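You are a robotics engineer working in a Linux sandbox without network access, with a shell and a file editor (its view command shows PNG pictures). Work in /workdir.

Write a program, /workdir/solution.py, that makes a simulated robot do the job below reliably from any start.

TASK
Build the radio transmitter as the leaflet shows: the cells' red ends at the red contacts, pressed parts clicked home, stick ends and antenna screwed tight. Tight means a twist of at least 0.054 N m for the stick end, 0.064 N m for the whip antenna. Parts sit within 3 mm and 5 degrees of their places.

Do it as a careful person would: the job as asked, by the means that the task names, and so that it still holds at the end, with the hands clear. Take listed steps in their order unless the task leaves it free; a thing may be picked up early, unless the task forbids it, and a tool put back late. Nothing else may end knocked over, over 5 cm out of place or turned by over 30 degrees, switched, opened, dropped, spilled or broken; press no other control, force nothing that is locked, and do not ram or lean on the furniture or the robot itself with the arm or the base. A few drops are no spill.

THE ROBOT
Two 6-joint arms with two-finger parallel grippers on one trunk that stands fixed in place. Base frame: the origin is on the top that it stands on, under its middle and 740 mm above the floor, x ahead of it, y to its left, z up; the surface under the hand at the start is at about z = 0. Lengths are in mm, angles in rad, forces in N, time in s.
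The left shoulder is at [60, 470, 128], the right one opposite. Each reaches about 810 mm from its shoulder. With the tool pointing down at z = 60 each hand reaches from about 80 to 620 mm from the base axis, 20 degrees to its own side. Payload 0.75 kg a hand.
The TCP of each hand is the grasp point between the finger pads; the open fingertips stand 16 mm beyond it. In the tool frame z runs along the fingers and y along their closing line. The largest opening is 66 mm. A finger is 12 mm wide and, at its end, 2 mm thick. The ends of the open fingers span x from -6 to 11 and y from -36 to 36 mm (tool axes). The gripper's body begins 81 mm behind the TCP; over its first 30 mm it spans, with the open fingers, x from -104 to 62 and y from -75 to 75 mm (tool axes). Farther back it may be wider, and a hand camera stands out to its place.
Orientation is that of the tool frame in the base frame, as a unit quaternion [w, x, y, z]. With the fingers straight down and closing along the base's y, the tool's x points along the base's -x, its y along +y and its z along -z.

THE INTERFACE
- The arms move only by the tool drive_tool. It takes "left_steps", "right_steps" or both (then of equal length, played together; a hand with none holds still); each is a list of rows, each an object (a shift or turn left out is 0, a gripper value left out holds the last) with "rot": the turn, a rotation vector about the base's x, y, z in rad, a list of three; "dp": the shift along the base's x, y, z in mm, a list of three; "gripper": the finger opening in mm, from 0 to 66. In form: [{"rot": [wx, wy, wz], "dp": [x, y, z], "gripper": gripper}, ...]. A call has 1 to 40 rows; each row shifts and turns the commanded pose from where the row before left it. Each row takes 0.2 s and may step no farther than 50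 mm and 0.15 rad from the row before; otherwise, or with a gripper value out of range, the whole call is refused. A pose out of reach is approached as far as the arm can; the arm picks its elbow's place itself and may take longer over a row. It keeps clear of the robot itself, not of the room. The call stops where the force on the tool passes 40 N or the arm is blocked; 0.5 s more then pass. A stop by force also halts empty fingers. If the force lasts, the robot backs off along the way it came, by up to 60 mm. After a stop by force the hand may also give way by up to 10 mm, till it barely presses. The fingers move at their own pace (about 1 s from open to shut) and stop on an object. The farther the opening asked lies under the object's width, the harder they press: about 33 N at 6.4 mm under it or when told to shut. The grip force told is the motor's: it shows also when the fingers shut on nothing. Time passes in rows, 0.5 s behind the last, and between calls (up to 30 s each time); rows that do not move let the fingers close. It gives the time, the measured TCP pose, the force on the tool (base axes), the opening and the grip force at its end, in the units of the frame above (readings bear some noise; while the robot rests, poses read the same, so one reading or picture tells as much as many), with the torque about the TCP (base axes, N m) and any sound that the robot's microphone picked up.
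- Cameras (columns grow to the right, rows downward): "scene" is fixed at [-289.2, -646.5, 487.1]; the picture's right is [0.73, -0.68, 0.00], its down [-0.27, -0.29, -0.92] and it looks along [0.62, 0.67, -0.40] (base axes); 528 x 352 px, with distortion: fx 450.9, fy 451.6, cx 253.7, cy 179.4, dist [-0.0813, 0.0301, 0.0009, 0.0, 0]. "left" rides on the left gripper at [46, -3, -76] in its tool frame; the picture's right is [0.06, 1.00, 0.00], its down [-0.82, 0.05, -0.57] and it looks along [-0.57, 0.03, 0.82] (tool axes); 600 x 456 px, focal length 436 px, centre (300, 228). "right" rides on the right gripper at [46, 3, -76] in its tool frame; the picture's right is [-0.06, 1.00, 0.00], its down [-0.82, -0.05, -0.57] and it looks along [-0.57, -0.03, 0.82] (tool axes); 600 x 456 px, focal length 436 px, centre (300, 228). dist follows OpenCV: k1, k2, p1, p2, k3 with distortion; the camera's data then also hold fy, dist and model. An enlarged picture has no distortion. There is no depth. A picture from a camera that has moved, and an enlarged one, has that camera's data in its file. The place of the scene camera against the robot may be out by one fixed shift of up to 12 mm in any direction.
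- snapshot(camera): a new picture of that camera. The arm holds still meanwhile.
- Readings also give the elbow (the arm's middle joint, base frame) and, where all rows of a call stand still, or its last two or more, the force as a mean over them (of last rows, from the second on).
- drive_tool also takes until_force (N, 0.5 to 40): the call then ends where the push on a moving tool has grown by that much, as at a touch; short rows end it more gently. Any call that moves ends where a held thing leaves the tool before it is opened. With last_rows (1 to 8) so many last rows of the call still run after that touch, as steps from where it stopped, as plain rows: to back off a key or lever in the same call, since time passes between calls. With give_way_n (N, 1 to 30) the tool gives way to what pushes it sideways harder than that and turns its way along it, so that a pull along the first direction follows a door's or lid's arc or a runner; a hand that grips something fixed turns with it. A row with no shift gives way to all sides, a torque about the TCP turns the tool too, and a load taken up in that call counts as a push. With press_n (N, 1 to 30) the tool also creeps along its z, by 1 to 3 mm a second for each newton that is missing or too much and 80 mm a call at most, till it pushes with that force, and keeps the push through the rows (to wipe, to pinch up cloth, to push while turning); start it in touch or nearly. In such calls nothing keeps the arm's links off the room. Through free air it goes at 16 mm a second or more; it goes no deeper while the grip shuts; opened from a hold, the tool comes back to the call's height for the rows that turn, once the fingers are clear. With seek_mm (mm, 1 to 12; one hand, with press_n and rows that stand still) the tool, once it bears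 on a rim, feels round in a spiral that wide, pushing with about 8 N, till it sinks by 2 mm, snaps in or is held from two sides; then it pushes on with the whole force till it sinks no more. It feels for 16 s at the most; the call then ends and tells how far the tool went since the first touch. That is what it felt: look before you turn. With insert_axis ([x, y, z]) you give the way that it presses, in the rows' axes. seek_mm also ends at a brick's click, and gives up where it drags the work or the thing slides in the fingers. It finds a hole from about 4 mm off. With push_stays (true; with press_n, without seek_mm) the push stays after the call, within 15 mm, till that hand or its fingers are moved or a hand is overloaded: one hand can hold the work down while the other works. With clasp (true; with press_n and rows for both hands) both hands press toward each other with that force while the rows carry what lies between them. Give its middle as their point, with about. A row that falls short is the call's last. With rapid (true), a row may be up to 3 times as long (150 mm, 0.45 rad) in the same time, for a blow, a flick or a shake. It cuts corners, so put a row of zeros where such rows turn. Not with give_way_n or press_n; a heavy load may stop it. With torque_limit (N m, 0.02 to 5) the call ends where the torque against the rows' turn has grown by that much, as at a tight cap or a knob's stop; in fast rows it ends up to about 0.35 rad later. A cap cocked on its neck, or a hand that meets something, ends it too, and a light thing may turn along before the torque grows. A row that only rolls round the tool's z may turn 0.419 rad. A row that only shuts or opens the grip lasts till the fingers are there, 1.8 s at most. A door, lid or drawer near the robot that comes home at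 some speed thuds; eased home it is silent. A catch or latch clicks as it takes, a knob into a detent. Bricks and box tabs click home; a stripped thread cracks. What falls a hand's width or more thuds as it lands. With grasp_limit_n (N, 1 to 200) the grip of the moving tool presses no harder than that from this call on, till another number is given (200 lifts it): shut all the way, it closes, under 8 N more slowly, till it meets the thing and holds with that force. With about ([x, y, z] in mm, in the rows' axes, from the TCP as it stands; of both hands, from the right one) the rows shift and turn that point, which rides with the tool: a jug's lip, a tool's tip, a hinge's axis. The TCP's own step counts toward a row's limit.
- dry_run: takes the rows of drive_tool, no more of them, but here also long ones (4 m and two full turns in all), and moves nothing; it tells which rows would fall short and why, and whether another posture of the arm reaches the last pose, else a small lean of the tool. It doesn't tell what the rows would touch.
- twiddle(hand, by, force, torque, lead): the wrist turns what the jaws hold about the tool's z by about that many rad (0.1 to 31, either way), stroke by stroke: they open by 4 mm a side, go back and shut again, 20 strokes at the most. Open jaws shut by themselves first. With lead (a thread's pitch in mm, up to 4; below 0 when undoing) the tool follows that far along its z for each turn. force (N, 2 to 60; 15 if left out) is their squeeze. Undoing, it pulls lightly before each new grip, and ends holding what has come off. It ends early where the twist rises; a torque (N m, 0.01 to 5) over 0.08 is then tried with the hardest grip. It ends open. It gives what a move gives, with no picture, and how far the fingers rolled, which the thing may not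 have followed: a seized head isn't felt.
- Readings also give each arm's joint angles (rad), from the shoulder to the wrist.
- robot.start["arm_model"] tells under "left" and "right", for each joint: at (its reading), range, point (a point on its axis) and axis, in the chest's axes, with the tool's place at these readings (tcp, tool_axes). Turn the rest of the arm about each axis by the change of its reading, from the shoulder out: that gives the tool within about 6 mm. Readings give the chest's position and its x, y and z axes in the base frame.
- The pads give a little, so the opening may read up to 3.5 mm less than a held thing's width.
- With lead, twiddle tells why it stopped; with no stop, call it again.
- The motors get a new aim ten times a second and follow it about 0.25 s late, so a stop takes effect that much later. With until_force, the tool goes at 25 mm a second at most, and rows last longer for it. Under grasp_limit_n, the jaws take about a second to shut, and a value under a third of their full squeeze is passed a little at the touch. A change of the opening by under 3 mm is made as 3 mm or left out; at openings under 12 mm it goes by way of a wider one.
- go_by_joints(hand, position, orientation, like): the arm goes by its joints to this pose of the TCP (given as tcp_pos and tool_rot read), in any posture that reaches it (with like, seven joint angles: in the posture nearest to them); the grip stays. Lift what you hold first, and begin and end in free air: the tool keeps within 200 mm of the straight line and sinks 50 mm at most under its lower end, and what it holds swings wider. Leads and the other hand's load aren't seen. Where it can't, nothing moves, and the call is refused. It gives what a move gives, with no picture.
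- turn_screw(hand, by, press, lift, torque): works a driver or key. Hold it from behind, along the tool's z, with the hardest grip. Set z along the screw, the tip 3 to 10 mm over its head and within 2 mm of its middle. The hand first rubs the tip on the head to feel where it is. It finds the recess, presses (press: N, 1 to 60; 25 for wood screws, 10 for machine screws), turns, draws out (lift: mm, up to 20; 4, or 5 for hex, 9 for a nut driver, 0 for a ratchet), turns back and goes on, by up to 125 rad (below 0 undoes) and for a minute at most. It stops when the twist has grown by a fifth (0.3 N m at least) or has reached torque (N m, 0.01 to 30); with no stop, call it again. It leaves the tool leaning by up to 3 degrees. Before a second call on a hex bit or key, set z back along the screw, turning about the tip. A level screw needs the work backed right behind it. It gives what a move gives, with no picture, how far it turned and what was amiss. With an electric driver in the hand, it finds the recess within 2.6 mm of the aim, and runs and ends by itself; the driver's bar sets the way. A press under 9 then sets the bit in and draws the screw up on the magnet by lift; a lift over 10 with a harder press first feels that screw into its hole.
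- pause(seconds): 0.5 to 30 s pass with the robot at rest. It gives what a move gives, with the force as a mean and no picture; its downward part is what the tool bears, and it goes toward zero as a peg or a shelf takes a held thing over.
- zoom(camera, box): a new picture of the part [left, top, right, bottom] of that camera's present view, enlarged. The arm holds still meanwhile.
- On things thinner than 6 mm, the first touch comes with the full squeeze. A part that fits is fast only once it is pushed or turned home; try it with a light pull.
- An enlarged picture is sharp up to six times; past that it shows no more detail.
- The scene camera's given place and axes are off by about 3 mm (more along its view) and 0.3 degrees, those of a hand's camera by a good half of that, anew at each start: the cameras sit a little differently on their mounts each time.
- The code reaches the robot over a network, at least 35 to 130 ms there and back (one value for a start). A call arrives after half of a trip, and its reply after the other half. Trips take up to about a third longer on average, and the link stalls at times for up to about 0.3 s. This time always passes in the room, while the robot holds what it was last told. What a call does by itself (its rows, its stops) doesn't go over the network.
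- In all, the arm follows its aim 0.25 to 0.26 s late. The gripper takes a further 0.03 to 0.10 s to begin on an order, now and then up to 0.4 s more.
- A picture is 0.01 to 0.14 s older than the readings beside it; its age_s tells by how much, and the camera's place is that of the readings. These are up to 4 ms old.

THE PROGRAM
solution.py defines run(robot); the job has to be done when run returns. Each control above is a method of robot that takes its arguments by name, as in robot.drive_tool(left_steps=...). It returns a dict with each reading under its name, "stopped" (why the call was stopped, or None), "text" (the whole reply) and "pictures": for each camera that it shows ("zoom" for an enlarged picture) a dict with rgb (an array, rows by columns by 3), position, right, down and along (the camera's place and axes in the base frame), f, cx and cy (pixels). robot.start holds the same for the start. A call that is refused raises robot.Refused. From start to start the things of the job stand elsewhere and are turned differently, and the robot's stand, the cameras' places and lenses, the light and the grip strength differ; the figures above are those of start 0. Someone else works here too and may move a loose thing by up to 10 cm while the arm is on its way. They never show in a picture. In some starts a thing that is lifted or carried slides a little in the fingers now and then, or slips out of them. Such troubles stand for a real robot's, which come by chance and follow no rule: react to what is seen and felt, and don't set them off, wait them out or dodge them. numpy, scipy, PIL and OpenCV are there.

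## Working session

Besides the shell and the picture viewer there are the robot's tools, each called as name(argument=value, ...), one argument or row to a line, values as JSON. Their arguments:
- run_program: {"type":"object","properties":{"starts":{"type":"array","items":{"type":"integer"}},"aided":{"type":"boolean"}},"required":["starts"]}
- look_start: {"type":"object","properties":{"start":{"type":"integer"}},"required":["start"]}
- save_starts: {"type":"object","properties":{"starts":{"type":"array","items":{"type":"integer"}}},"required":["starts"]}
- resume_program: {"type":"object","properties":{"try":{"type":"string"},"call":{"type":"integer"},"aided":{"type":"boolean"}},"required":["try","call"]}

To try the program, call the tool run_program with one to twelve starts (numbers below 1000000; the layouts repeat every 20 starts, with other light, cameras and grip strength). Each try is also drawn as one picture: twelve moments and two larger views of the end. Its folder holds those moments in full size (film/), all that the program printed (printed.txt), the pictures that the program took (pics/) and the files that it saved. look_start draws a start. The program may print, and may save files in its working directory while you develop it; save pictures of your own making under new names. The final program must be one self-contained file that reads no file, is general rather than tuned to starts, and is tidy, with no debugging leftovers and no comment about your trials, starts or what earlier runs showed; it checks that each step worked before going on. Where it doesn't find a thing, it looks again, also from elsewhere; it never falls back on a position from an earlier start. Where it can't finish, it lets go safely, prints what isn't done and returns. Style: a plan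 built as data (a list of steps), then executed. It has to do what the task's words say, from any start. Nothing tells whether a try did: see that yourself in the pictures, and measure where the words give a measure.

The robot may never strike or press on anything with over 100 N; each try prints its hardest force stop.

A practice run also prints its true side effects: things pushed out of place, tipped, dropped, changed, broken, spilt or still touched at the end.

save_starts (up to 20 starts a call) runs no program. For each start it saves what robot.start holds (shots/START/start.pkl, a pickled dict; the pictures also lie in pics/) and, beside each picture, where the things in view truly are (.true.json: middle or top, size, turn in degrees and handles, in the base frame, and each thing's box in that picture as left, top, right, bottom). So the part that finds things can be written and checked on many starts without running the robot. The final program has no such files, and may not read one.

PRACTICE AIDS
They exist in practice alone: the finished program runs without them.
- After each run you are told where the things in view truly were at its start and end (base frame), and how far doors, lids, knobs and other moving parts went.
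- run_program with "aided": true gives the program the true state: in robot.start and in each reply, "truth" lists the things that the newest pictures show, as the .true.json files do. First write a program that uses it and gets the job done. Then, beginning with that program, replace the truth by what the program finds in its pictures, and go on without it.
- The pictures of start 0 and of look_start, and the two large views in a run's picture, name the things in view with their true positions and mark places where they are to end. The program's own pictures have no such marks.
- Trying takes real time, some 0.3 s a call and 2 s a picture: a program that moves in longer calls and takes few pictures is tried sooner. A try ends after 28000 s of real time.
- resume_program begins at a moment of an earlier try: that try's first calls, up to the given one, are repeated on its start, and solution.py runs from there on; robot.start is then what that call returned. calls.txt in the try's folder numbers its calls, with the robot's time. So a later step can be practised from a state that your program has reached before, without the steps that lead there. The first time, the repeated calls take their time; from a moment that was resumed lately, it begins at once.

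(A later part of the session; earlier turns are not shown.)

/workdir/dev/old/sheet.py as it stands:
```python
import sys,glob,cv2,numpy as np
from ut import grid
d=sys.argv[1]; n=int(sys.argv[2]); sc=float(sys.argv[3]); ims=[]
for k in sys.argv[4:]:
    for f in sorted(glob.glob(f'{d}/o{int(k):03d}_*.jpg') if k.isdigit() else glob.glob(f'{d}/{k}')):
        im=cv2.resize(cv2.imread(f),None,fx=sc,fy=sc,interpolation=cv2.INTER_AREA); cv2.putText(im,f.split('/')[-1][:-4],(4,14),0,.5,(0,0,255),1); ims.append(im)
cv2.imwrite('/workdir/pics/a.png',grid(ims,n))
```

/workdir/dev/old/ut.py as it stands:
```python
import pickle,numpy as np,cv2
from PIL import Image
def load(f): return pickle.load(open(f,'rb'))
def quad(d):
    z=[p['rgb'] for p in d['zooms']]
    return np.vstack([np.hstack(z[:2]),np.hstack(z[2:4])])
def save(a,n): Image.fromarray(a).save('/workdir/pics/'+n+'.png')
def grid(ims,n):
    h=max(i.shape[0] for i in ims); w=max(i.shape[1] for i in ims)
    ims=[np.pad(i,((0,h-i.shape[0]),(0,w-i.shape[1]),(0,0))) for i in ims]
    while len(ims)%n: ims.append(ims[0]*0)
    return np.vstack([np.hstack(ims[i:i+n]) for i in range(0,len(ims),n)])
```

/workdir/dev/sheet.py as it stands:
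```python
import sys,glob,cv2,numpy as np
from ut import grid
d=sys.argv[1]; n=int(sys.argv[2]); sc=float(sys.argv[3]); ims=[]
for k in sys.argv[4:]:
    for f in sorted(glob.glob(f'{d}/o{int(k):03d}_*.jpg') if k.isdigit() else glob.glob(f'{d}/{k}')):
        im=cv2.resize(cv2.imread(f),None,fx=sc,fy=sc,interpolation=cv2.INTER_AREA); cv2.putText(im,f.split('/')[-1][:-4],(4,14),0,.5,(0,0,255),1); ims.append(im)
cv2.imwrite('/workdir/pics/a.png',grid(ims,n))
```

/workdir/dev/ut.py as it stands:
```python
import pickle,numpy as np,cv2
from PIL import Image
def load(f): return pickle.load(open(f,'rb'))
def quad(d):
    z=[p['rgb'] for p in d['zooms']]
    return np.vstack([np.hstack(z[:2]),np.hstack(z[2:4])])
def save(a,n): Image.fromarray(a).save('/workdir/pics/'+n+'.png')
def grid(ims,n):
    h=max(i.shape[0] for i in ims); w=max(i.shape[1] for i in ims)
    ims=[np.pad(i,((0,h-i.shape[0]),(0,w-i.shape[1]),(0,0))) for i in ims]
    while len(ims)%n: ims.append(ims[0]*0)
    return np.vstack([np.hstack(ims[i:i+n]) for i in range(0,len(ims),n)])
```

View /workdir/runs/058_start115/film.png

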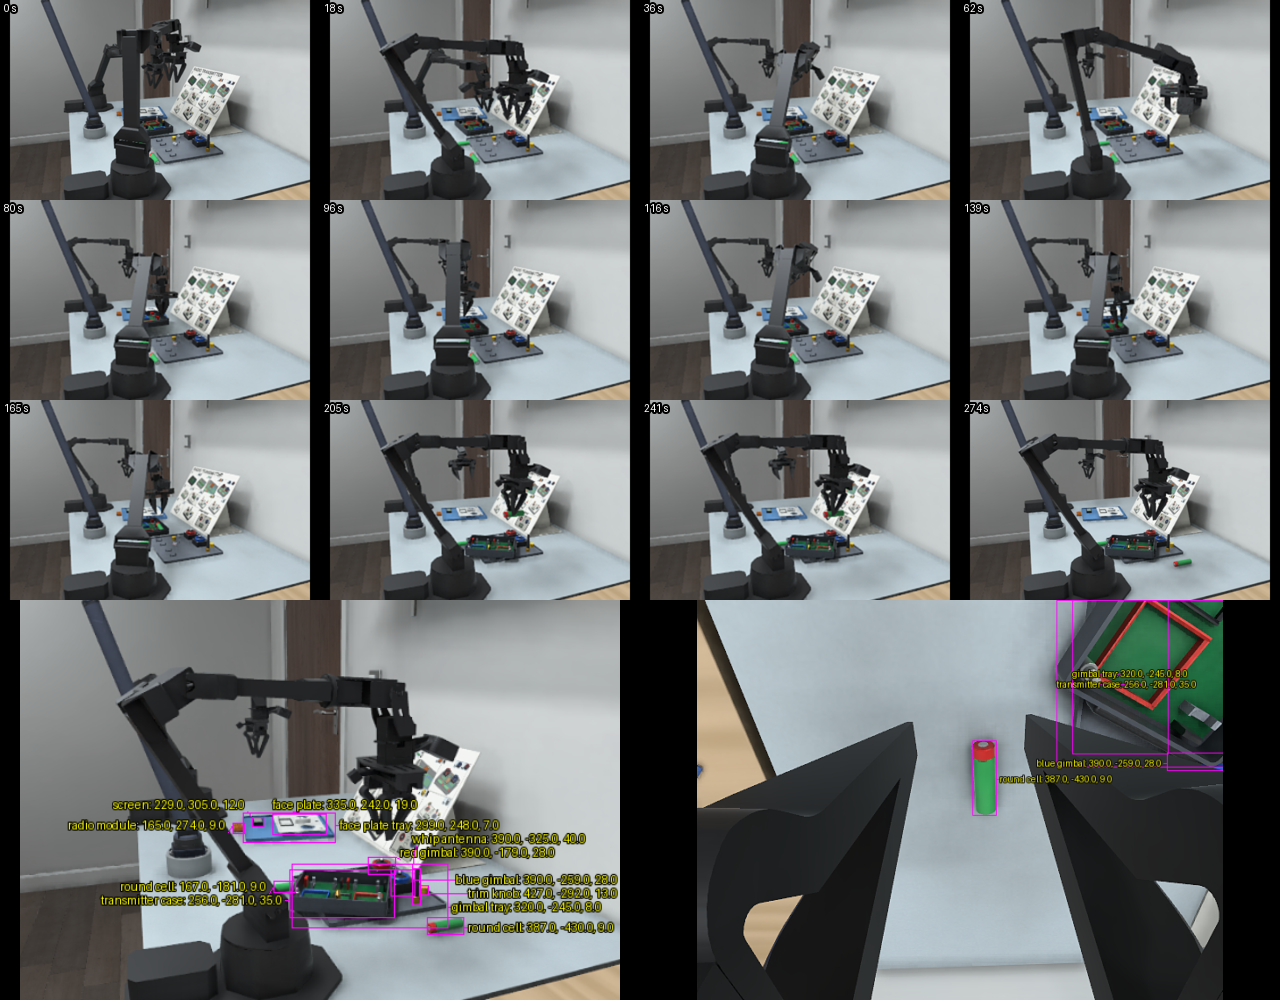

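```bash
cd /workdir/dev; grep -n "first cell" -A40 ../runs/058_start115/log.txt | head -60 | cut -c1-200; ls ../runs/058_start115/pics | grep png; python3 sheet.py ../runs/058_start115 3 0.7 6 7 8 9 10 11
```

```text
41:===== first cell real 138 cpu 6 sim 109.0 MB 285
42-STATE 3 call 82
43-case? right 0.5 0.84 353 [250.94 -16.1    0.58] 90.03
44-candidates 0.0 [(np.float64(0.87), 9, array([ 173., -323.])), (np.float64(0.84), 9, array([ 164., -184.]))]
45-inspect cell 9 [ 172.59 -323.      3.  ] [0.86 0.1  0.87 0.85 0.16 0.84] 0.87 97 [ 172.25 -323.42   -0.69] [-0.03  0.03 90.06]
46-      pic 2
47-   painted [0.93 0.92]
48-choose 0.27 17.7 [ 7.05  0.   20.24] [ 0.97  0.   -0.25] [1. 0. 0.] pick alone 0.25
49-hover [4.02 7.  ] 0.93 143 [ 0.21 -0.78  0.12 -0.93 -0.    0.05] [ 172.46 -324.19   -0.57] [-0.76  0.76 90.1 ]
50-      pic 3
51-   down 15 [-0.21  0.47  0.34  0.06  0.39  0.03] [-0.9  1.6  3. ] 0.0
52-   down 5 [ 1.33 -0.88 -0.21  0.06  0.46 -0.08] [0.  0.5 2.8] 0.0
53-   down 0 [ 0.27 -0.49 -0.21 -0.02  0.29 -0.1 ] [1.2 0.3 3.1] 0.1
54-gripped 16.8 17.7 [ 0.5 -0.7  3.5]
55-in hand 0.83 166 [-0.85 -0.04  0.76 -0.08 -0.91  0.13] [-2.25  0.08 21.79] 16.8
56-      pic 4
57-sight [0.83] 420 [ 0.53 -0.07 -1.1   0.04  0.05 -0.12]
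58-      pic 5
59-   down 36 [ 0.45  0.59  1.33 -0.28 -0.34  0.15] [-0.1  2.6  2.4] 0.0
60-   down 28 [-0.51 -0.37  0.53 -0.14 -0.24  0.29] [0.9 1.7 2.7] 0.0
61-   down 22 [-0.01  0.42 -0.39 -0.12 -0.23  0.37] [-0.3  1.4  3.1] 0.3
62-in hand 0.78 155 [-0.1  -0.01  0.19 -0.31 -0.1   0.08] [-2.34  0.07 21.98] 16.8
63-      pic 6
64-sight [0.83] 525 [-0.29  0.29 -0.06 -0.   -0.06  0.07]
65-      pic 7
66-   aim [  0.35  -0.03 -21.62   0.15   0.5   -0.25]
67-   down 19.5 [ 0.13 -0.14 -0.07 -0.16 -0.53  0.22] [0.8 1.1 1.8] 0.0
68-   down 18.6 [-0.12 -0.58 -1.41 -0.43 -0.39  0.22] [-0.2 -2.5  2.1] 0.0
69-   down 17.8 [-0.   -0.42 -0.81 -0.37 -0.42  0.23] [ 0.  -1.2  1.8] 0.0
70-   down 15.5 [-0.12 -0.22 -0.77 -0.46 -0.36  0.26] [-1.9 -2.9  2. ] 0.0
71-   down 13.5 [-0.16  0.14 -0.11 -0.46 -0.35  0.29] [-2.  -2.1  1.1] 0.0
72-   press 0.0 11.73 [289.42 -50.36] [-1.1 -3.5  2.5] 16.8
73-   press 0.88 11.26 [289.46 -50.29] [-2.4 -4.4  5.7] 16.8
74-   press 1.43 9.72 [289.93 -50.74] [1.  0.8 7.3] 16.5
75-   press 2.6 9.3 [290.09 -50.93] [1.8 1.6 6.7] 16.5
76-   press 3.96 8.61 [290.26 -51.3 ] [-0.8 -3.7  6.9] 16.5
77-   press 3.7 6.12 [289.99 -51.84] [ 1.5  0.5 11.3] 16.5
78-   press 4.98 6.11 [290.   -51.91] [ 0.5 -0.2 10.5] 16.5
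79-   press 6.9 5.86 [289.99 -51.94] [ -4.5 -10.6  11.7] 16.5
80-   press 8.88 5.77 [289.98 -51.94] [-1.  -1.4 15.6] 16.5
81-   press 10.17 4.82 [289.72 -51.83] [-5.  -8.5 15.9] 16.5
--
91:TROUBLE first cell the cell doesn't click home 
92-case? right 0.49 0.78 322 [250.61 -16.34  -0.27] 90.09
93-case? right 0.48 0.77 315 [250.76 -16.43  -0.29] 90.07
94-candidates 12.0 [(np.float64(0.77), 9, array([287., -60.]))]
95-inspect cell 9 [286.84 -60.24  15.  ] [0.77 0.06 0.8  0.8  0.03 0.78] 0.8 89 [289.73 -59.55  17.54] [ 0.03 -0.03 90.65]
96-      pic 8
97-   painted [0.95 0.91]
98-choose 0.39 17.7 [ 3. -0. 20.] [1. 0. 0.] [1. 0. 0.] pick alone 0.36
99-hover [5.91 7.  ] 0.79 136 [-0.25  2.38 -0.04  6.29  0.04 -0.51] [289.49 -57.18  17.49] [ 4.98 -4.97 90.04]
100-      pic 9
101-   down 15 [ -1.19   0.58 -12.91  -1.58   0.99   0.51] [ 5.1  7.7 -3. ] 0.0
102-   down 5 [-1.34 -0.01 -3.89 -1.51  1.06  0.44] [ 4.8 10.  -1.7] 0.0
103-   down 0 [-0.24 -0.23  1.35 -1.41  0.97  0.54] [ 4.2  6.5 -1.1] 0.0
104-gripped 16.8 17.7 [ 4.9  8.7 -0.4]
105-in hand 0.66 120 [ 0.18 -0.04  0.56 -0.53 -0.04 -0.18] [-2.23  0.3  21.98] 16.8
106-      pic 10
107-sight [0.12 0.22 0.23] 99 [ 0.64  1.9   0.05 -0.02 -0.   -2.87]
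108-      pic 11
000_left.png
000_right.png
000_scene.png
003_left.png
006_left.png
008_left.png
011_left.png
013_left.png
016_left.png
018_left.png
021_left.png
023_left.png
025_left.png
028_left.png
030_left.png
034_right.png
036_right.png
039_right.png
041_right.png
043_right.png
046_right.png
048_right.png
050_right.png
053_right.png
055_right.png
057_right.png
060_right.png
064_zoom.png
083_right.png
085_right.png
088_right.png
093_left.png
095_left.png
097_left.png
100_left.png
105_right.png
107_zoom.png
111_zoom.png
121_zoom.png
122_right.png
126_zoom.png
127_right.png
159_right.png
161_right.png
163_zoom.png
167_zoom.png
174_zoom.png
175_right.png
181_left.png
183_left.png
186_left.png
188_left.png
190_left.png
192_left.png
194_left.png
197_left.png
200_left.png
202_left.png
204_left.png
206_left.png
209_left.png
211_left.png
213_left.png
215_left.png
218_left.png
221_left.png
223_left.png
225_left.png
227_left.png
229_left.png
231_left.png
234_left.png
237_left.png
239_left.png
241_left.png
243_left.png
245_left.png
248_left.png
250_left.png
252_left.png
```

View /workdir/pics/a.png

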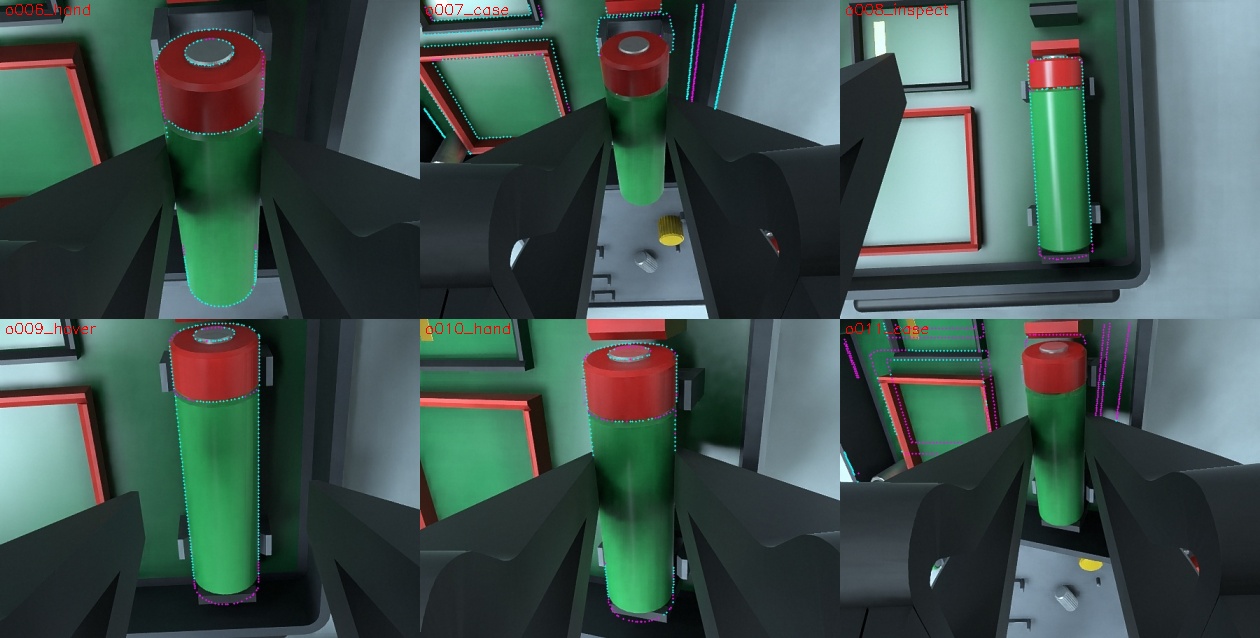

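```bash
cd /workdir; for n in 044 045 046 047 048 049 050 051 052 053 055 058; do for d in runs/${n}_*; do grep -H -E "click home|enter its seat|sit right|not where it was" $d/printed.txt 2>/dev/null | sed 's/runs\///; s/\/printed.txt//' ; done; done
```

```text
044_start66:second stick end: the stick end is not where it was put
044_start77:screen: the screen doesn't click home
044_start78:first stick end: the stick end is not where it was put
044_start80:red gimbal: the red gimbal doesn't enter its seat
044_start80:red gimbal: the case is not where it was
050_start85:red gimbal: the case is not where it was
050_start89:face plate: the case is not where it was
050_start89:face plate: the case is not where it was
050_start89:face plate: the case is not where it was
050_start89:face plate: the case is not where it was
050_start89:face plate: the case is not where it was
050_start89:face plate: the case is not where it was
052_start100:second cell: the cell doesn't click home
053_start101:screen: the case is not where it was
053_start96:red gimbal: the case is not where it was
053_start96:red gimbal: the case is not where it was
055_start106:second trim knob: the trim knob doesn't enter its seat
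058_start115:first cell: the cell doesn't click home
058_start115:first cell: the case is not where it was
```

```bash
cd /workdir; python3 - <<'E'
import glob,re,numpy as np,collections
out=collections.defaultdict(list)
for d in sorted(glob.glob('runs/05[0258]_*')):
    try: L=open(d+'/log.txt').read().splitlines()
    except: continue
    step=None;rows=[]
    for l in L:
        if l.startswith('====='): step=l[6:].split(' real')[0].replace('first ','').replace('second ','')
        w=l.replace('[',' ').replace(']',' ').split()
        if w and w[0]=='press': rows.append([float(x) for x in w[1:9]])
        if w and w[0]=='pressed':
            if rows:
                r=np.array(rows); out[step].append((r[:,6].max(),r[:,0].max(),float(w[1]),'snap' in l,d[5:]))
            rows=[]
for k,v in out.items():
    ok=[x for x in v if x[3]]
    print(k,len(v),len(ok))
    if ok:
        print('  force',np.percentile([x[0] for x in ok],[0,10,50,90,100]).round(1),'lag',np.percentile([x[1] for x in ok],[0,10,50,90,100]).round(1),'h',np.percentile([x[2] for x in ok],[0,10,50,90,100]).round(1))
        print('  no click',[(x[0],x[2],x[4]) for x in v if not x[3]])
E
grep -n "def press" -A28 dev/arm.py; grep -n "def insert" -A32 dev/job.py
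```

```text
cell 80 76
  force [ 6.7  8.4  9.5 11.6 35.9] lag [ 4.   5.5  6.8 10.5 32.5] h [-1.9 -1.  -0.   1.1  2.7]
  no click [(np.float64(25.8), -5.02, '052_start100'), (np.float64(25.4), -5.19, '058_start114'), (np.float64(28.2), -7.33, '058_start115'), (np.float64(22.9), -4.2, '058_start124')]
radio module 41 39
  force [11.2 15.5 17.1 19.5 24.1] lag [ 7.1  8.4 12.  14.5 19.7] h [-2.4 -2.  -1.  -0.6 -0.2]
  no click [(np.float64(9.6), 4.23, '055_start106'), (np.float64(15.2), 7.96, '055_start111')]
red gimbal 40 0
blue gimbal 38 0
face plate 37 37
  force [19.9 21.1 23.2 26.5 29.1] lag [15.8 17.2 18.8 20.6 21.4] h [-1.9 -0.5  0.3  1.   1.1]
  no click []
screen 37 37
  force [17.8 19.2 21.2 23.  24.7] lag [12.4 13.1 14.6 16.6 19.9] h [-1.4 -1.1 -0.8 -0.2  0.1]
  no click []
trim knob 80 74
  force [11.2 13.4 15.7 17.7 22.4] lag [ 4.9  8.  10.2 13.1 15.4] h [-3.1 -1.2 -0.3  0.3  0.7]
  no click [(np.float64(14.9), 7.41, '052_start83'), (np.float64(16.7), 5.4, '055_start106'), (np.float64(13.9), 6.46, '055_start106'), (np.float64(12.4), 5.0, '055_start109'), (np.float64(17.4), 6.07, '055_start113'), (np.float64(11.3), 5.21, '058_start119')]
stick end 75 0
whip antenna 37 0
186:    def press(self, level, entered, most):
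187-        """Pushes straight down till something clicks or the load is `most`; lightly while the TCP is more than
188-        `entered` above its level at the end of the way.
189-
190-        Under the load the tool would drift and lean, so the command is led against that. The push is taken off
191-        again. Gives how far above `level` the TCP was under the load.
192-        """
193-        give, up = self.give(), np.eye(6)[2]
194-        softness, drift = give[2], give / give[2] - up
195-        lag, led, blocked = softness * max(self.load() - 2, 0), 0.0, 0.0
196-        while not self.clicked() and self.force[2] < 36 and self.tool[2, 3] > level - 4 \
197-                and lag < softness * (most if self.tool[2, 3] < level + entered else min(most, 8)):
198-            height, down = self.tool[2, 3], 1.5 + blocked
199-            step = -down * up - drift * (lag + blocked * down - led)
200-            led = lag + blocked * down
201-            if self.drive([{"dp": list(step[:3]), "rot": list(step[3:])}, {}])["stopped"]:
202-                return self.tool[2, 3] - level
203-            blocked = np.clip(1 - (height - self.tool[2, 3]) / down, 0, 1)
204-            lag = max(0.0, lag + down - (height - self.tool[2, 3]))
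205-            note("   press", lag / softness, self.tool[2, 3] - level, self.tool[:2, 3], self.force, self.width)  # dev
206-        height, step = self.tool[2, 3], lag * up + led * drift
207-        self.shift(step[:3], step[3:], pace=5)
208-        return height - level
209-
210-    def clicked(self):
211-        return any("snap" in sound or "click" in sound for sound in self.heard)
212-
213-    def lean(self, force):
214-        """Bears down with so many newtons more. Gives the turn that the command now has against the tool."""
70:    def insert(self, arm, force):
71-        """Brings the held part to its seat and pushes it in."""
72-        part = arm.held
73-        entered = max(3.5, part.kind.entry * 0.55)
74-        for _ in range(2):
75-            arm.heard = []
76-            height = arm.press(self.present(arm, part.seat)[2, 3], entered, force)
77-            note("pressed", height, arm.heard)  # dev
78-            if height < entered or arm.clicked():
79-                return
80-            arm.shift((part.kind.entry + 20) * Z, pace=5)
81-        self.missed.append((inv(self.case) @ arm.tool)[:3, 0])
82-        raise Trouble("the %s doesn't enter its seat" % part.kind.name)
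83-
84-    def click_in(self, kind, seat):
85-        arm = self.hand(kind.side)
86-        if not self.placed:
87-            self.fetch(arm, kind, seat)
88-            self.insert(arm, 34)
89-            if not arm.clicked() and arm.width > arm.held.width - 2.5:
90-                arm.press(arm.tool[2, 3], 4, 40)
91-            self.release(arm, 6, 35)
92-            if not arm.clicked():
93-                self.give_up_part(arm, "doesn't click home")
94-        self.finish(arm, 4, 7)
95-
96-    def lay_in(self, kind, seat):
97-        arm = self.hand(kind.side)
98-        if not self.placed:
99-            self.fetch(arm, kind, seat)
100-            self.insert(arm, 12)
101-            self.release(arm, 6, 35)
102-        self.finish(arm)
```

```bash
cd /workdir; for d in 052_start100 058_start114 058_start124; do echo "#### $d"; awk '/===== first cell/{p=1} /===== radio module/{p=0} p' runs/$d/log.txt | grep -E "=====|choose|in hand|aim|down (1[0-9]\.|13)|press|TROUBLE|^set " | cut -c1-150; done
```

```text
#### 052_start100
===== first cell real 159 cpu 10 sim 110.9 MB 294
choose 0.32 17.7 [-7.05  0.   20.24] [-0.97  0.   -0.25] [1. 0. 0.] pick alone 0.3
in hand 0.7 121 [-0.46 -0.6   0.33 -0.34 -0.69 -0.19] [-2.97 -0.58 21.  ] 16.8
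in hand 0.64 112 [ 0.11  0.    0.05 -0.25 -0.55 -0.11] [-2.86 -0.58 21.05] 16.8
   aim [ -0.1    0.91 -21.82  -0.36  -0.26   0.13]
   down 19.5 [ 0.05 -0.08 -0.41  0.27  0.41 -0.01] [0.9 0.5 2.2] 0.0
   down 18.6 [-0.42  0.48 -0.4   0.26  0.41  0.05] [ 0.7 -0.6  3.1] 0.1
   down 17.8 [-0.4   0.67 -0.15  0.26  0.45 -0.06] [ 0.2 -0.6  3.2] 0.2
   down 17.2 [-1.09 -0.04 -1.32  0.25  0.44  0.04] [0.9 1.2 2.6] 0.0
   down 16.7 [-1.21  0.29 -1.26  0.48  0.42  0.09] [ 0.  -0.3  1.2] 0.0
   down 15.5 [ 0.36 -0.83 -0.41  0.49  0.47  0.04] [-1.2 -1.5  1.8] 0.0
   down 13.5 [ 0.42 -0.87  0.7   0.41  0.49  0.14] [-1.  -3.4  0.8] 0.0
   press 0.97 13.84 [299.02 -70.64] [0.8 0.8 3. ] 16.8
   press 1.46 12.15 [298.42 -71.28] [-0.7 -1.4  3. ] 16.8
   press 2.7 11.85 [298.26 -71.08] [-2.8 -2.1  4.5] 16.8
   press 4.09 11.15 [297.83 -70.65] [-0.3  1.   5.9] 16.8
   press 2.45 7.02 [296.25 -71.33] [0.6 2.1 3.2] 16.8
   press 2.13 5.16 [297.08 -71.49] [-0.9 -3.5  4.8] 16.8
   press 3.13 4.82 [297.4  -71.46] [-2.3 -5.1  5.7] 16.8
   press 4.1 3.69 [297.65 -71.4 ] [-3.2 -6.4  7.6] 16.8
   press 5.82 3.69 [297.73 -71.41] [-1.3 -2.2 10.1] 16.8
   press 7.72 3.42 [297.69 -71.49] [-0.4 -0.4 10.7] 16.8
   press 6.51 -0.38 [297.58 -71.51] [-0.4  0.9  7.4] 16.8
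pressed -0.38 ['snap']
set 0.72 122 [-1.51  0.03  1.27  0.2  -0.29  0.94]
===== second cell real 230 cpu 15 sim 153.2 MB 294
choose 0.32 17.7 [-3.  0. 20.] [-1.  0.  0.] [1. 0. 0.] pick alone 0.29
in hand 0.75 91 [-0.29 -0.52 -0.79 -0.59 -1.64  0.09] [-3.45 -0.56 18.77] 16.8
in hand 0.87 104 [ 1.35  0.16 -1.47 -0.02  0.87  0.28] [-2.11 -0.4  17.31] 16.8
   aim [  0.82   0.63 -24.53   0.64   0.1    0.32]
   down 19.5 [ 1.    0.76  0.73 -0.25 -0.19 -0.16] [0.6 1.2 2.6] 0.0
   down 18.6 [ 0.3  -0.44 -1.6  -0.33  0.09 -0.09] [0.8 1.9 1.8] 0.0
   down 17.8 [ 0.2  -0.46 -1.07 -0.35  0.11 -0.08] [-0.8 -2.   0.6] 0.0
   down 15.5 [ 0.2  -0.47  1.14 -0.36  0.11 -0.08] [-0.5 -1.2  1.7] 0.0
   down 13.5 [ 0.58  0.1   0.88 -0.25  0.05 -0.14] [-1.2 -2.6  4.1] 1.5
   press 0.91 14.17 [298.34  17.81] [-2.6 -5.2  4.7] 16.8
   press 0.49 11.22 [298.24  17.34] [0.4 1.7 4.6] 16.8
   press 1.05 10.51 [298.34  17.26] [-0.1 -3.5  4.8] 16.8
   press 1.06 8.49 [297.79  16.96] [ 0.8 -1.   5.1] 16.8
   press 1.34 7.39 [298.06  16.86] [ 0.2 -3.7  5.1] 16.8
   press 1.58 5.96 [297.95  16.82] [-1.4 -1.8  6.6] 16.8
   press 2.33 5.34 [298.12  16.98] [-0.8 -1.5  8.4] 16.8
   press 3.21 4.46 [298.2   16.88] [-4.3 -7.9  7.1] 16.8
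   press 4.69 4.48 [298.2   16.96] [-4.3 -8.5  9.5] 16.8
   press 6.43 4.46 [298.18  16.83] [-0.2 -1.5 14.5] 16.8
   press 8.19 4.46 [298.18  16.83] [ 0.8  1.1 17.8] 16.8
   press 9.9 4.4 [298.21  16.92] [-2.9 -8.9 16.7] 16.8
   press 11.62 4.36 [298.16  17.09] [ 0.4 -0.4 22.4] 16.8
   press 12.84 3.63 [298.05  16.93] [-2.9 -9.1 18.5] 16.8
   press 14.34 3.56 [298.06  16.96] [-3.4 -9.1 21.7] 16.8
   press 15.39 2.58 [298.07  17.24] [ -4.9 -11.   20.5] 16.8
   press 15.53 0.67 [297.74  17.47] [-1.8 -4.7 21.6] 16.8
   press 16.5 0.46 [297.79  17.57] [ 0.3 -0.8 25.8] 16.5
   press 14.31 -5.02 [297.5   17.41] [-2.1 -6.7 18.5] 14.2
pressed -5.02 []
   press 2.26 0.0 [297.32  17.44] [0.2 0.7 7.7] 14.2
   press 4.06 0.02 [297.34  17.48] [-0.2 -2.5  9.1] 14.2
   press 5.93 0.16 [297.37  17.52] [-0.8 -3.3  9.7] 14.2
   press 7.63 0.06 [297.34  17.37] [ 2.   4.2 15.6] 14.2
   press 9.32 -0.03 [297.41  17.5 ] [ 1.2  0.9 15.8] 14.2
   press 11.13 0.06 [297.41  17.51] [-3.8 -8.4 14.9] 14.2
   press 12.99 0.19 [297.4   17.47] [ 1.6  0.9 20. ] 14.2
   press 14.76 0.19 [297.4   17.47] [ 0.2 -1.8 19.5] 14.2
   press 16.54 0.19 [297.4   17.47] [-3.3 -7.  19.9] 14.2
   press 18.29 0.16 [297.35  17.29] [ 0.6  0.9 26.2] 14.2
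   press 19.99 0.06 [297.41  17.51] [-3.7 -9.1 23.8] 14.2
   press 21.82 0.17 [297.4  17.4] [ 1.4  3.  28.4] 14.2
   press 23.51 0.06 [297.41  17.51] [-1.8 -4.1 30. ] 14.2
   press 25.33 0.17 [297.4  17.4] [ 2.   3.4 34.4] 14.2
   press 27.12 0.19 [297.49  17.37] [-1.  -1.9 34.8] 14.2
   press 28.9 0.21 [297.44  17.4 ] [-1.9 -6.1 34.2] 14.2
   press 30.69 0.22 [297.52  17.46] [ -5.5 -12.1  35.9] 14.2
   press 32.48 0.24 [297.54  17.5 ] [ -6.9 -15.5  35.2] 14.2
TROUBLE second cell the cell doesn't click home
choose 0.38 17.7 [ 3. -0. 20.] [1. 0. 0.] [1. 0. 0.] pick alone 0.35
in hand 0.62 107 [ 0.69 -0.18  0.42 -0.05  0.1  -0.72] [-1.99 -0.11 20.92] 16.8
in hand 0.59 106 [-0.09 -0.37  0.25 -0.09  0.01  0.72] [-2.08 -0.48 21.17] 16.8
   aim [  0.87   0.48 -20.84   0.49   0.11   0.72]
   down 19.5 [-1.6  -0.69 -1.4  -0.88 -0.04 -0.69] [-2.2 -4.4  1.7] 0.0
   down 18.6 [-1.31  0.06 -2.57 -1.    0.02 -0.68] [ -4.5 -11.8  -0.9] 0.0
   down 17.8 [ 0.83 -0.75 -1.78 -1.01  0.01 -0.68] [-5.  -9.2 -0.2] 0.0
   down 17.2 [ 1.04  0.31 -0.67 -1.05  0.04 -0.66] [ -5.4 -11.8  -0.5] 0.0
   down 16.7 [ 1.13  0.3  -0.17 -1.04  0.03 -0.67] [-1.5 -4.1  0.7] 0.0
   down 15.5 [ 1.02  0.26  0.12 -1.    0.02 -0.66] [1.9 3.4 1.5] 0.0
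   down 13.5 [ 1.12  0.45  0.83 -0.87 -0.05 -0.66] [2.3 2.8 2.9] 0.3
   press 0.0 12.29 [296.84  18.5 ] [1.4 3.9 1.8] 16.8
   press 0.94 12.13 [296.92  18.75] [1.5 2.  2.2] 16.8
   press 1.22 10.13 [295.79  18.07] [-3.3 -6.6  0.6] 16.8
   press 2.07 9.67 [295.71  18.27] [-0.9 -3.5  0.7] 16.8
   press 2.89 8.62 [295.82  18.13] [1.6 3.  5.1] 16.8
   press 3.85 7.96 [295.87  18.  ] [1.  2.6 7.7] 16.8
   press 4.81 7.15 [295.84  18.17] [ 0.3 -1.7  8.3] 16.8
   press 6.3 7.15 [295.84  18.17] [-1.  -3.5  8.7] 16.8
   press 6.13 4.41 [295.79  17.9 ] [-1.8 -4.6  7.1] 16.8
   press 5.99 2.7 [295.76  18.18] [ 1.7  5.2 10.2] 16.8
pressed 2.7 ['snap']
set 0.89 179 [ 0.17  0.27  0.56 -0.33 -1.75 -0.82]
#### 058_start114
===== first cell real 137 cpu 8 sim 108.2 MB 291
choose 0.36 17.7 [-3.  0. 20.] [-1.  0.  0.] [1. 0. 0.] pick alone 0.35
in hand 0.54 71 [  0.13   1.02   6.97   0.78 -12.57  -1.52] [-2.93  0.84 26.92] 16.8
TROUBLE first cell the cell has slid too far in the fingers 
set down [ 0.03  0.19 -3.15  0.14  0.3   0.26] [0.3 0.6 0.1] stopped in row 10 (right hand): the force on the tool changed by as much as was asked; th
set down [ 0.36 -0.59  3.21 -1.71 -0.7   0.33] [0.8 0.  0. ] None
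choose 0.34 17.7 [-0.87 -0.   18.76] [0.97 0.   0.25] [1. 0. 0.] pick alone 0.36
in hand 0.86 126 [-0.13 -0.56 -0.87 -0.56 -0.91  0.2 ] [-4.29 -0.52 17.04] 16.8
in hand 0.74 107 [ 0.38 -0.02 -0.48 -0.29  0.73  0.13] [-3.91 -0.54 16.56] 16.8
   aim [ -0.8   -1.21 -25.22   0.53  -0.84   0.27]
   down 19.5 [-0.93 -0.3  -7.09 -0.51  0.51  0.19] [3.8 8.5 0.8] 0.0
   down 18.6 [-1.28 -1.52 -4.62 -0.94  0.65  0.3 ] [-0.7 -3.6 -3.9] 0.0
   down 17.8 [-0.37  0.99  3.19 -0.56  0.5   0.35] [-3.1 -6.4 -2.4] 0.0
   down 17.2 [ 0.14  2.17  3.84 -0.25  0.35  0.31] [3.2 6.5 1.6] 0.8
   down 16.7 [-0.79 -0.57 -3.12 -0.6   0.53  0.41] [4.4 9.1 0.3] 0.0
   down 15.5 [-0.95 -0.96 -2.79 -0.66  0.56  0.39] [ 0.2  0.2 -1.1] 0.0
   down 13.5 [ 0.47  0.46  2.23 -0.36  0.4   0.37] [-3.7 -8.9 -1.2] 0.0
   press 1.38 16.05 [232.37   9.6 ] [-2.4 -5.4 -0.7] 16.8
   press 3.13 15.85 [233.8    9.05] [-1.9 -3.6  0.1] 16.8
   press 3.57 14.01 [233.6    8.88] [-3.7 -7.7 -0.4] 16.8
   press 4.73 13.8 [233.6   8.9] [-1.8 -2.   1.7] 16.8
   press 5.4 12.31 [233.66   9.17] [0.8 3.5 4.9] 16.8
   press 6.03 11.26 [233.4    8.81] [0.2 2.6 6.3] 16.8
   press 6.16 9.49 [232.96   8.97] [0.5 1.5 6.2] 16.8
   press 6.68 8.59 [233.1    8.69] [0.7 1.8 6.3] 16.8
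   press 7.94 8.33 [233.01   8.66] [-1.1 -2.   7.8] 16.8
   press 6.96 4.67 [232.26   8.49] [-1.  -1.9  6. ] 16.8
   press 7.8 4.27 [232.15   8.61] [-2.4 -3.3  6.9] 16.8
   press 8.51 2.98 [232.02   8.91] [ 1.5  6.5 11.4] 16.8
   press 9.79 2.74 [232.02   8.9 ] [-2.2 -0.8 11.8] 16.8
   press 11.47 2.57 [232.01   8.95] [-0.4  1.3 12.5] 16.8
   press 11.99 0.83 [231.82   8.99] [-1.   0.  13.9] 16.8
   press 13.34 0.83 [231.82   8.99] [-4.9 -7.9 15.2] 16.8
   press 15.18 0.76 [231.81   9.05] [-0.4  1.7 19.3] 16.8
   press 16.99 0.67 [231.95   9.15] [-2.8 -2.5 19.2] 16.8
   press 18.8 0.59 [231.89   9.23] [-1.6 -1.5 23. ] 16.8
   press 20.61 0.51 [231.88   9.22] [ -6.  -12.5  22.4] 16.8
   press 22.42 0.43 [231.87   9.28] [-2.  -3.3 25.4] 16.8
   press 21.97 -2.64 [232.55   9.51] [-4.3 -5.8 23. ] 16.8
   press 21.17 -5.19 [232.75   9.73] [-1.   0.6 23.6] 16.5
pressed -5.19 []
   press 0.9 -0.32 [232.89   8.97] [1.4 2.6 0.3] 16.5
   press 2.63 -0.35 [232.9    8.92] [ 4.5 10.1  7.2] 16.5
   press 4.49 -0.39 [232.94   9.04] [-0.7  0.2  5.1] 16.5
   press 6.39 -0.39 [232.94   9.04] [-2.4 -4.6  6.2] 16.5
   press 8.3 -0.39 [232.94   9.04] [ 1.7  6.3 10.4] 16.5
   press 10.14 -0.48 [232.94   9.03] [ 0.5  2.6 12.8] 16.5
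   press 12.03 -0.48 [232.94   9.03] [ 0.6  3.3 14.4] 16.5
   press 13.92 -0.51 [232.95   9.04] [-1.  -0.7 15.7] 16.5
   press 15.6 -0.79 [232.99   9.1 ] [ 1.7  5.2 19.7] 16.5
   press 17.27 -0.99 [233.07   9.2 ] [-4.5 -6.9 17.6] 16.5
   press 19.07 -1.05 [233.12   9.18] [ 0.2  2.8 20.9] 16.5
   press 20.68 -1.42 [233.1   9.2] [ 0.7  4.7 24.7] 16.5
   press 21.61 -2.56 [232.94   9.08] [-5.5 -7.9 23.6] 16.5
set 0.65 117 [-0.64 -0.22 -0.08 -0.21  1.77  1.41]
===== second cell real 370 cpu 20 sim 284.3 MB 293
choose 0.21 17.7 [-0.87 -0.   18.76] [0.97 0.   0.25] [1. 0. 0.] pick alone 0.35
in hand 0.73 115 [ 0.73 -0.74  2.77 -0.52  6.36 -0.49] [-3.48 -0.54 20.52] 16.8
in hand 0.6 101 [-0.    0.18 -0.05  0.01 -0.01 -0.57] [-3.48 -0.36 20.48] 16.8
   aim [ -0.99   0.87 -21.89  -1.06   0.34  -0.65]
   down 19.5 [ 0.55 -0.46 -0.72  0.91 -0.29  0.75] [ 0.3 -1.3  1.4] 0.0
   down 18.6 [ 0.65  0.1  -0.1   1.07 -0.35  0.74] [ 0.9 -1.   3.4] 1.0
   down 17.8 [ 0.06  0.29  0.55  1.09 -0.36  0.82] [0.7 1.6 2.8] 0.4
   down 15.5 [ 0.05  0.2   0.84  1.13 -0.39  0.79] [0.2 1.  2.6] 0.2
   down 13.5 [-0.26 -0.18 -0.45  1.14 -0.4   0.76] [0.7 0.9 3. ] 0.6
   press 0.53 12.11 [158.42 -33.47] [0.  0.3 2.4] 16.8
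   press 0.0 9.55 [158.18 -34.3 ] [0.9 1.6 2.6] 16.8
   press 0.21 8.27 [158.26 -34.2 ] [0.8 1.5 1.8] 16.8
   press 0.54 6.97 [158.17 -34.14] [0.9 1.  3.8] 16.8
   press 1.28 6.03 [158.21 -33.88] [-0.3  0.   4.6] 16.8
   press 2.3 5.14 [158.11 -33.87] [-0.9 -5.   4.8] 16.8
   press 4.11 4.98 [158.1  -33.89] [0.3 0.6 7.6] 16.8
   press 5.47 3.98 [158.18 -33.88] [-0.8 -2.3  8.6] 16.8
   press 6.1 2.54 [158.3  -33.83] [0.3 2.  8.2] 16.8
   press 5.03 -0.38 [158.2  -33.92] [1.5 2.2 9.4] 16.8
pressed -0.38 ['snap']
set 0.65 134 [-0.35  0.21  0.36 -0.21  0.39  0.28]
#### 058_start124
===== first cell real 175 cpu 9 sim 142.3 MB 285
choose 0.22 17.7 [-3.  0. 20.] [-1.  0.  0.] [1. 0. 0.] pick alone 0.32
in hand 0.88 117 [ 1.44 -0.96  0.07 -0.4  -1.89  0.64] [-1.57 -1.12 19.68] 16.7
in hand 0.8 111 [-0.04 -0.1   0.16  0.34 -0.6  -0.12] [-1.6  -1.23 19.84] 16.7
   aim [ -0.07   0.   -21.48  -0.73   0.7   -0.03]
   down 19.5 [ 0.34 -0.52 -0.45  0.61 -0.77 -0.1 ] [0.5 1.  3.2] 0.7
   down 18.6 [ 0.34 -0.61  0.18  0.57 -0.75 -0.1 ] [1.2 1.3 2. ] 0.0
   down 17.8 [ 0.19 -0.29 -0.4   0.58 -0.75 -0.08] [0.  0.1 0.9] 0.0
   down 15.5 [-0.29 -0.31 -1.33  0.34 -0.69 -0.07] [-0.1 -2.9  1.3] 0.0
   down 13.5 [-0.42  0.05  0.27  0.39 -0.7  -0.05] [-0.3 -2.3  1.9] 0.0
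   press 0.54 13.01 [223.33  24.65] [ 0.  -2.8  2. ] 16.7
   press 1.28 12.04 [223.3   24.71] [1.2 1.6 5.9] 16.7
   press 2.09 11.13 [223.32  24.41] [-0.5  0.8  7.2] 16.7
   press 2.48 9.62 [223.35  24.25] [1.6 1.1 6.6] 16.7
   press 2.83 8.33 [223.26  23.86] [1.1 0.2 5.4] 16.7
   press 3.53 7.51 [223.2   23.98] [ 0.  -0.8  6.5] 16.7
   press 2.08 3.49 [223.11  23.06] [-0.4 -4.1  5.2] 16.7
   press 2.52 2.6 [223.45  22.96] [ 1.2  0.9 10.9] 16.7
   press 3.54 2.09 [223.55  22.97] [-1.3 -4.1  9.2] 16.7
   press 5.06 1.93 [223.63  23.01] [-0.6 -3.2 11.5] 16.7
   press 6.76 1.83 [223.59  22.89] [-0.3 -1.8 12. ] 16.7
   press 7.27 0.06 [223.65  22.92] [-2.8 -9.4 12.5] 16.7
   press 8.58 0.07 [223.65  22.99] [-2.4 -9.  15. ] 16.7
   press 10.34 -0.03 [223.65  22.84] [ 1.7  1.5 19.3] 16.7
   press 12.11 -0.07 [223.71  22.85] [-1.4 -9.6 17.5] 16.7
   press 13.71 -0.37 [223.72  22.95] [-1.6 -8.3 19. ] 16.7
   press 15.34 -0.52 [223.55  23.14] [-1.7 -8.5 21.2] 16.7
   press 16.19 -1.8 [223.83  23.17] [ -2.2 -10.2  22.1] 16.7
   press 17.07 -2.57 [224.02  23.38] [-0.9 -9.2 22.3] 16.7
   press 17.42 -4.2 [223.94  23.69] [ 0.8 -0.8 22.9] 16.7
pressed -4.2 []
   press 1.91 0.0 [223.97  23.78] [0.4 1.1 8.8] 16.7
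   press 3.71 -0.06 [223.98  23.78] [2.3 3.1 8.5] 16.7
   press 5.59 0.01 [224.   23.7] [ 1.9  5.8 11.3] 16.7
   press 7.41 -0.02 [223.98  23.72] [ 0.6 -3.8  9.5] 16.7
   press 9.25 -0.03 [223.98  23.64] [ 1.1  0.4 13.3] 16.7
   press 11.09 -0.03 [223.98  23.64] [-0.9 -3.8 14.3] 16.7
   press 12.58 -0.5 [224.01  23.71] [ 1.9  3.  18.2] 16.7
   press 14.23 -0.59 [224.01  23.7 ] [ 0.9 -0.5 18.4] 16.7
   press 15.31 -1.59 [224.14  23.76] [ 0.5 -3.  16.8] 16.7
set 0.56 88 [-0.83  0.18  0.48  0.08 -1.01 -0.46]
===== second cell real 260 cpu 13 sim 202.4 MB 285
set down [-1.09 -0.72  1.49 -1.12 -0.45 -0.32] [ 0.4 -1.4  2.7] None
choose -1.03 17.7 [ 3. -0. 20.] [1. 0. 0.] [1. 0. 0.] pick alone -0.0
set down [ 0.64 -0.3   1.23 -0.42 -0.23 -0.24] [4.3 0.  1. ] stopped in row 8 (right hand): the force on the tool changed by as much as was asked; the
choose 0.22 17.7 [ 7.05  0.   20.24] [ 0.97  0.   -0.25] [1. 0. 0.] pick alone 0.36
in hand 0.78 156 [-0.31 -1.07  0.49  0.07 -0.69  0.63] [-1.54 -0.72 20.9 ] 16.7
in hand 0.7 140 [-0.01 -0.05  0.11  0.42  0.04 -0.08] [-1.55 -0.77 21.01] 16.7
   aim [  0.84  -0.37 -22.4    0.14   0.2    0.35]
   down 19.5 [ 0.09  0.29  0.29 -0.16 -0.26 -0.43] [0.7 1.4 3.3] 0.3
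   down 18.6 [ 0.35  0.64 -0.3  -0.22 -0.25 -0.46] [0.5 0.  2. ] 0.0
   down 17.8 [ 0.1  -0.   -0.72 -0.26 -0.25 -0.48] [1.1 1.9 2.4] 0.0
   down 15.5 [ 0.23 -0.3   0.33 -0.24 -0.29 -0.54] [2.1 0.6 2.4] 0.0
   down 13.5 [-0.02 -0.93  0.62 -0.27 -0.29 -0.57] [-0.4  0.4  2.7] 0.0
   press 0.0 12.59 [197.54   4.34] [0.3 0.7 2.1] 16.7
   press 0.0 10.9 [197.72   4.63] [0.8 1.  2.3] 16.7
   press 0.56 10.15 [197.38   5.4 ] [0.1 0.6 3.5] 16.7
   press 0.43 7.98 [196.22   5.08] [0.3 4.  3.2] 16.7
   press 0.12 6.07 [195.73   5.18] [ 0.6 -0.1  2.8] 16.7
   press 0.85 5.54 [196.21   5.2 ] [-0.8  0.9  4.9] 16.7
   press 1.73 4.55 [197.11   5.51] [-0.6 -0.7  5.3] 16.7
   press 3.17 4.43 [197.16   5.59] [2.2 1.9 6.7] 16.7
   press 4.73 4.07 [197.27   5.65] [1.3 4.6 8.2] 16.7
   press 6.31 3.82 [197.26   5.27] [1.3 2.1 8.8] 16.7
   press 5.69 0.61 [197.     4.74] [0.8 1.2 6.2] 16.7
   press 5.65 -0.95 [197.45   5.05] [ 1.5  3.  10.2] 16.7
pressed -0.95 ['snap']
set 0.84 154 [ 0.07 -0.32  0.52 -0.12 -0.81 -0.83]
```

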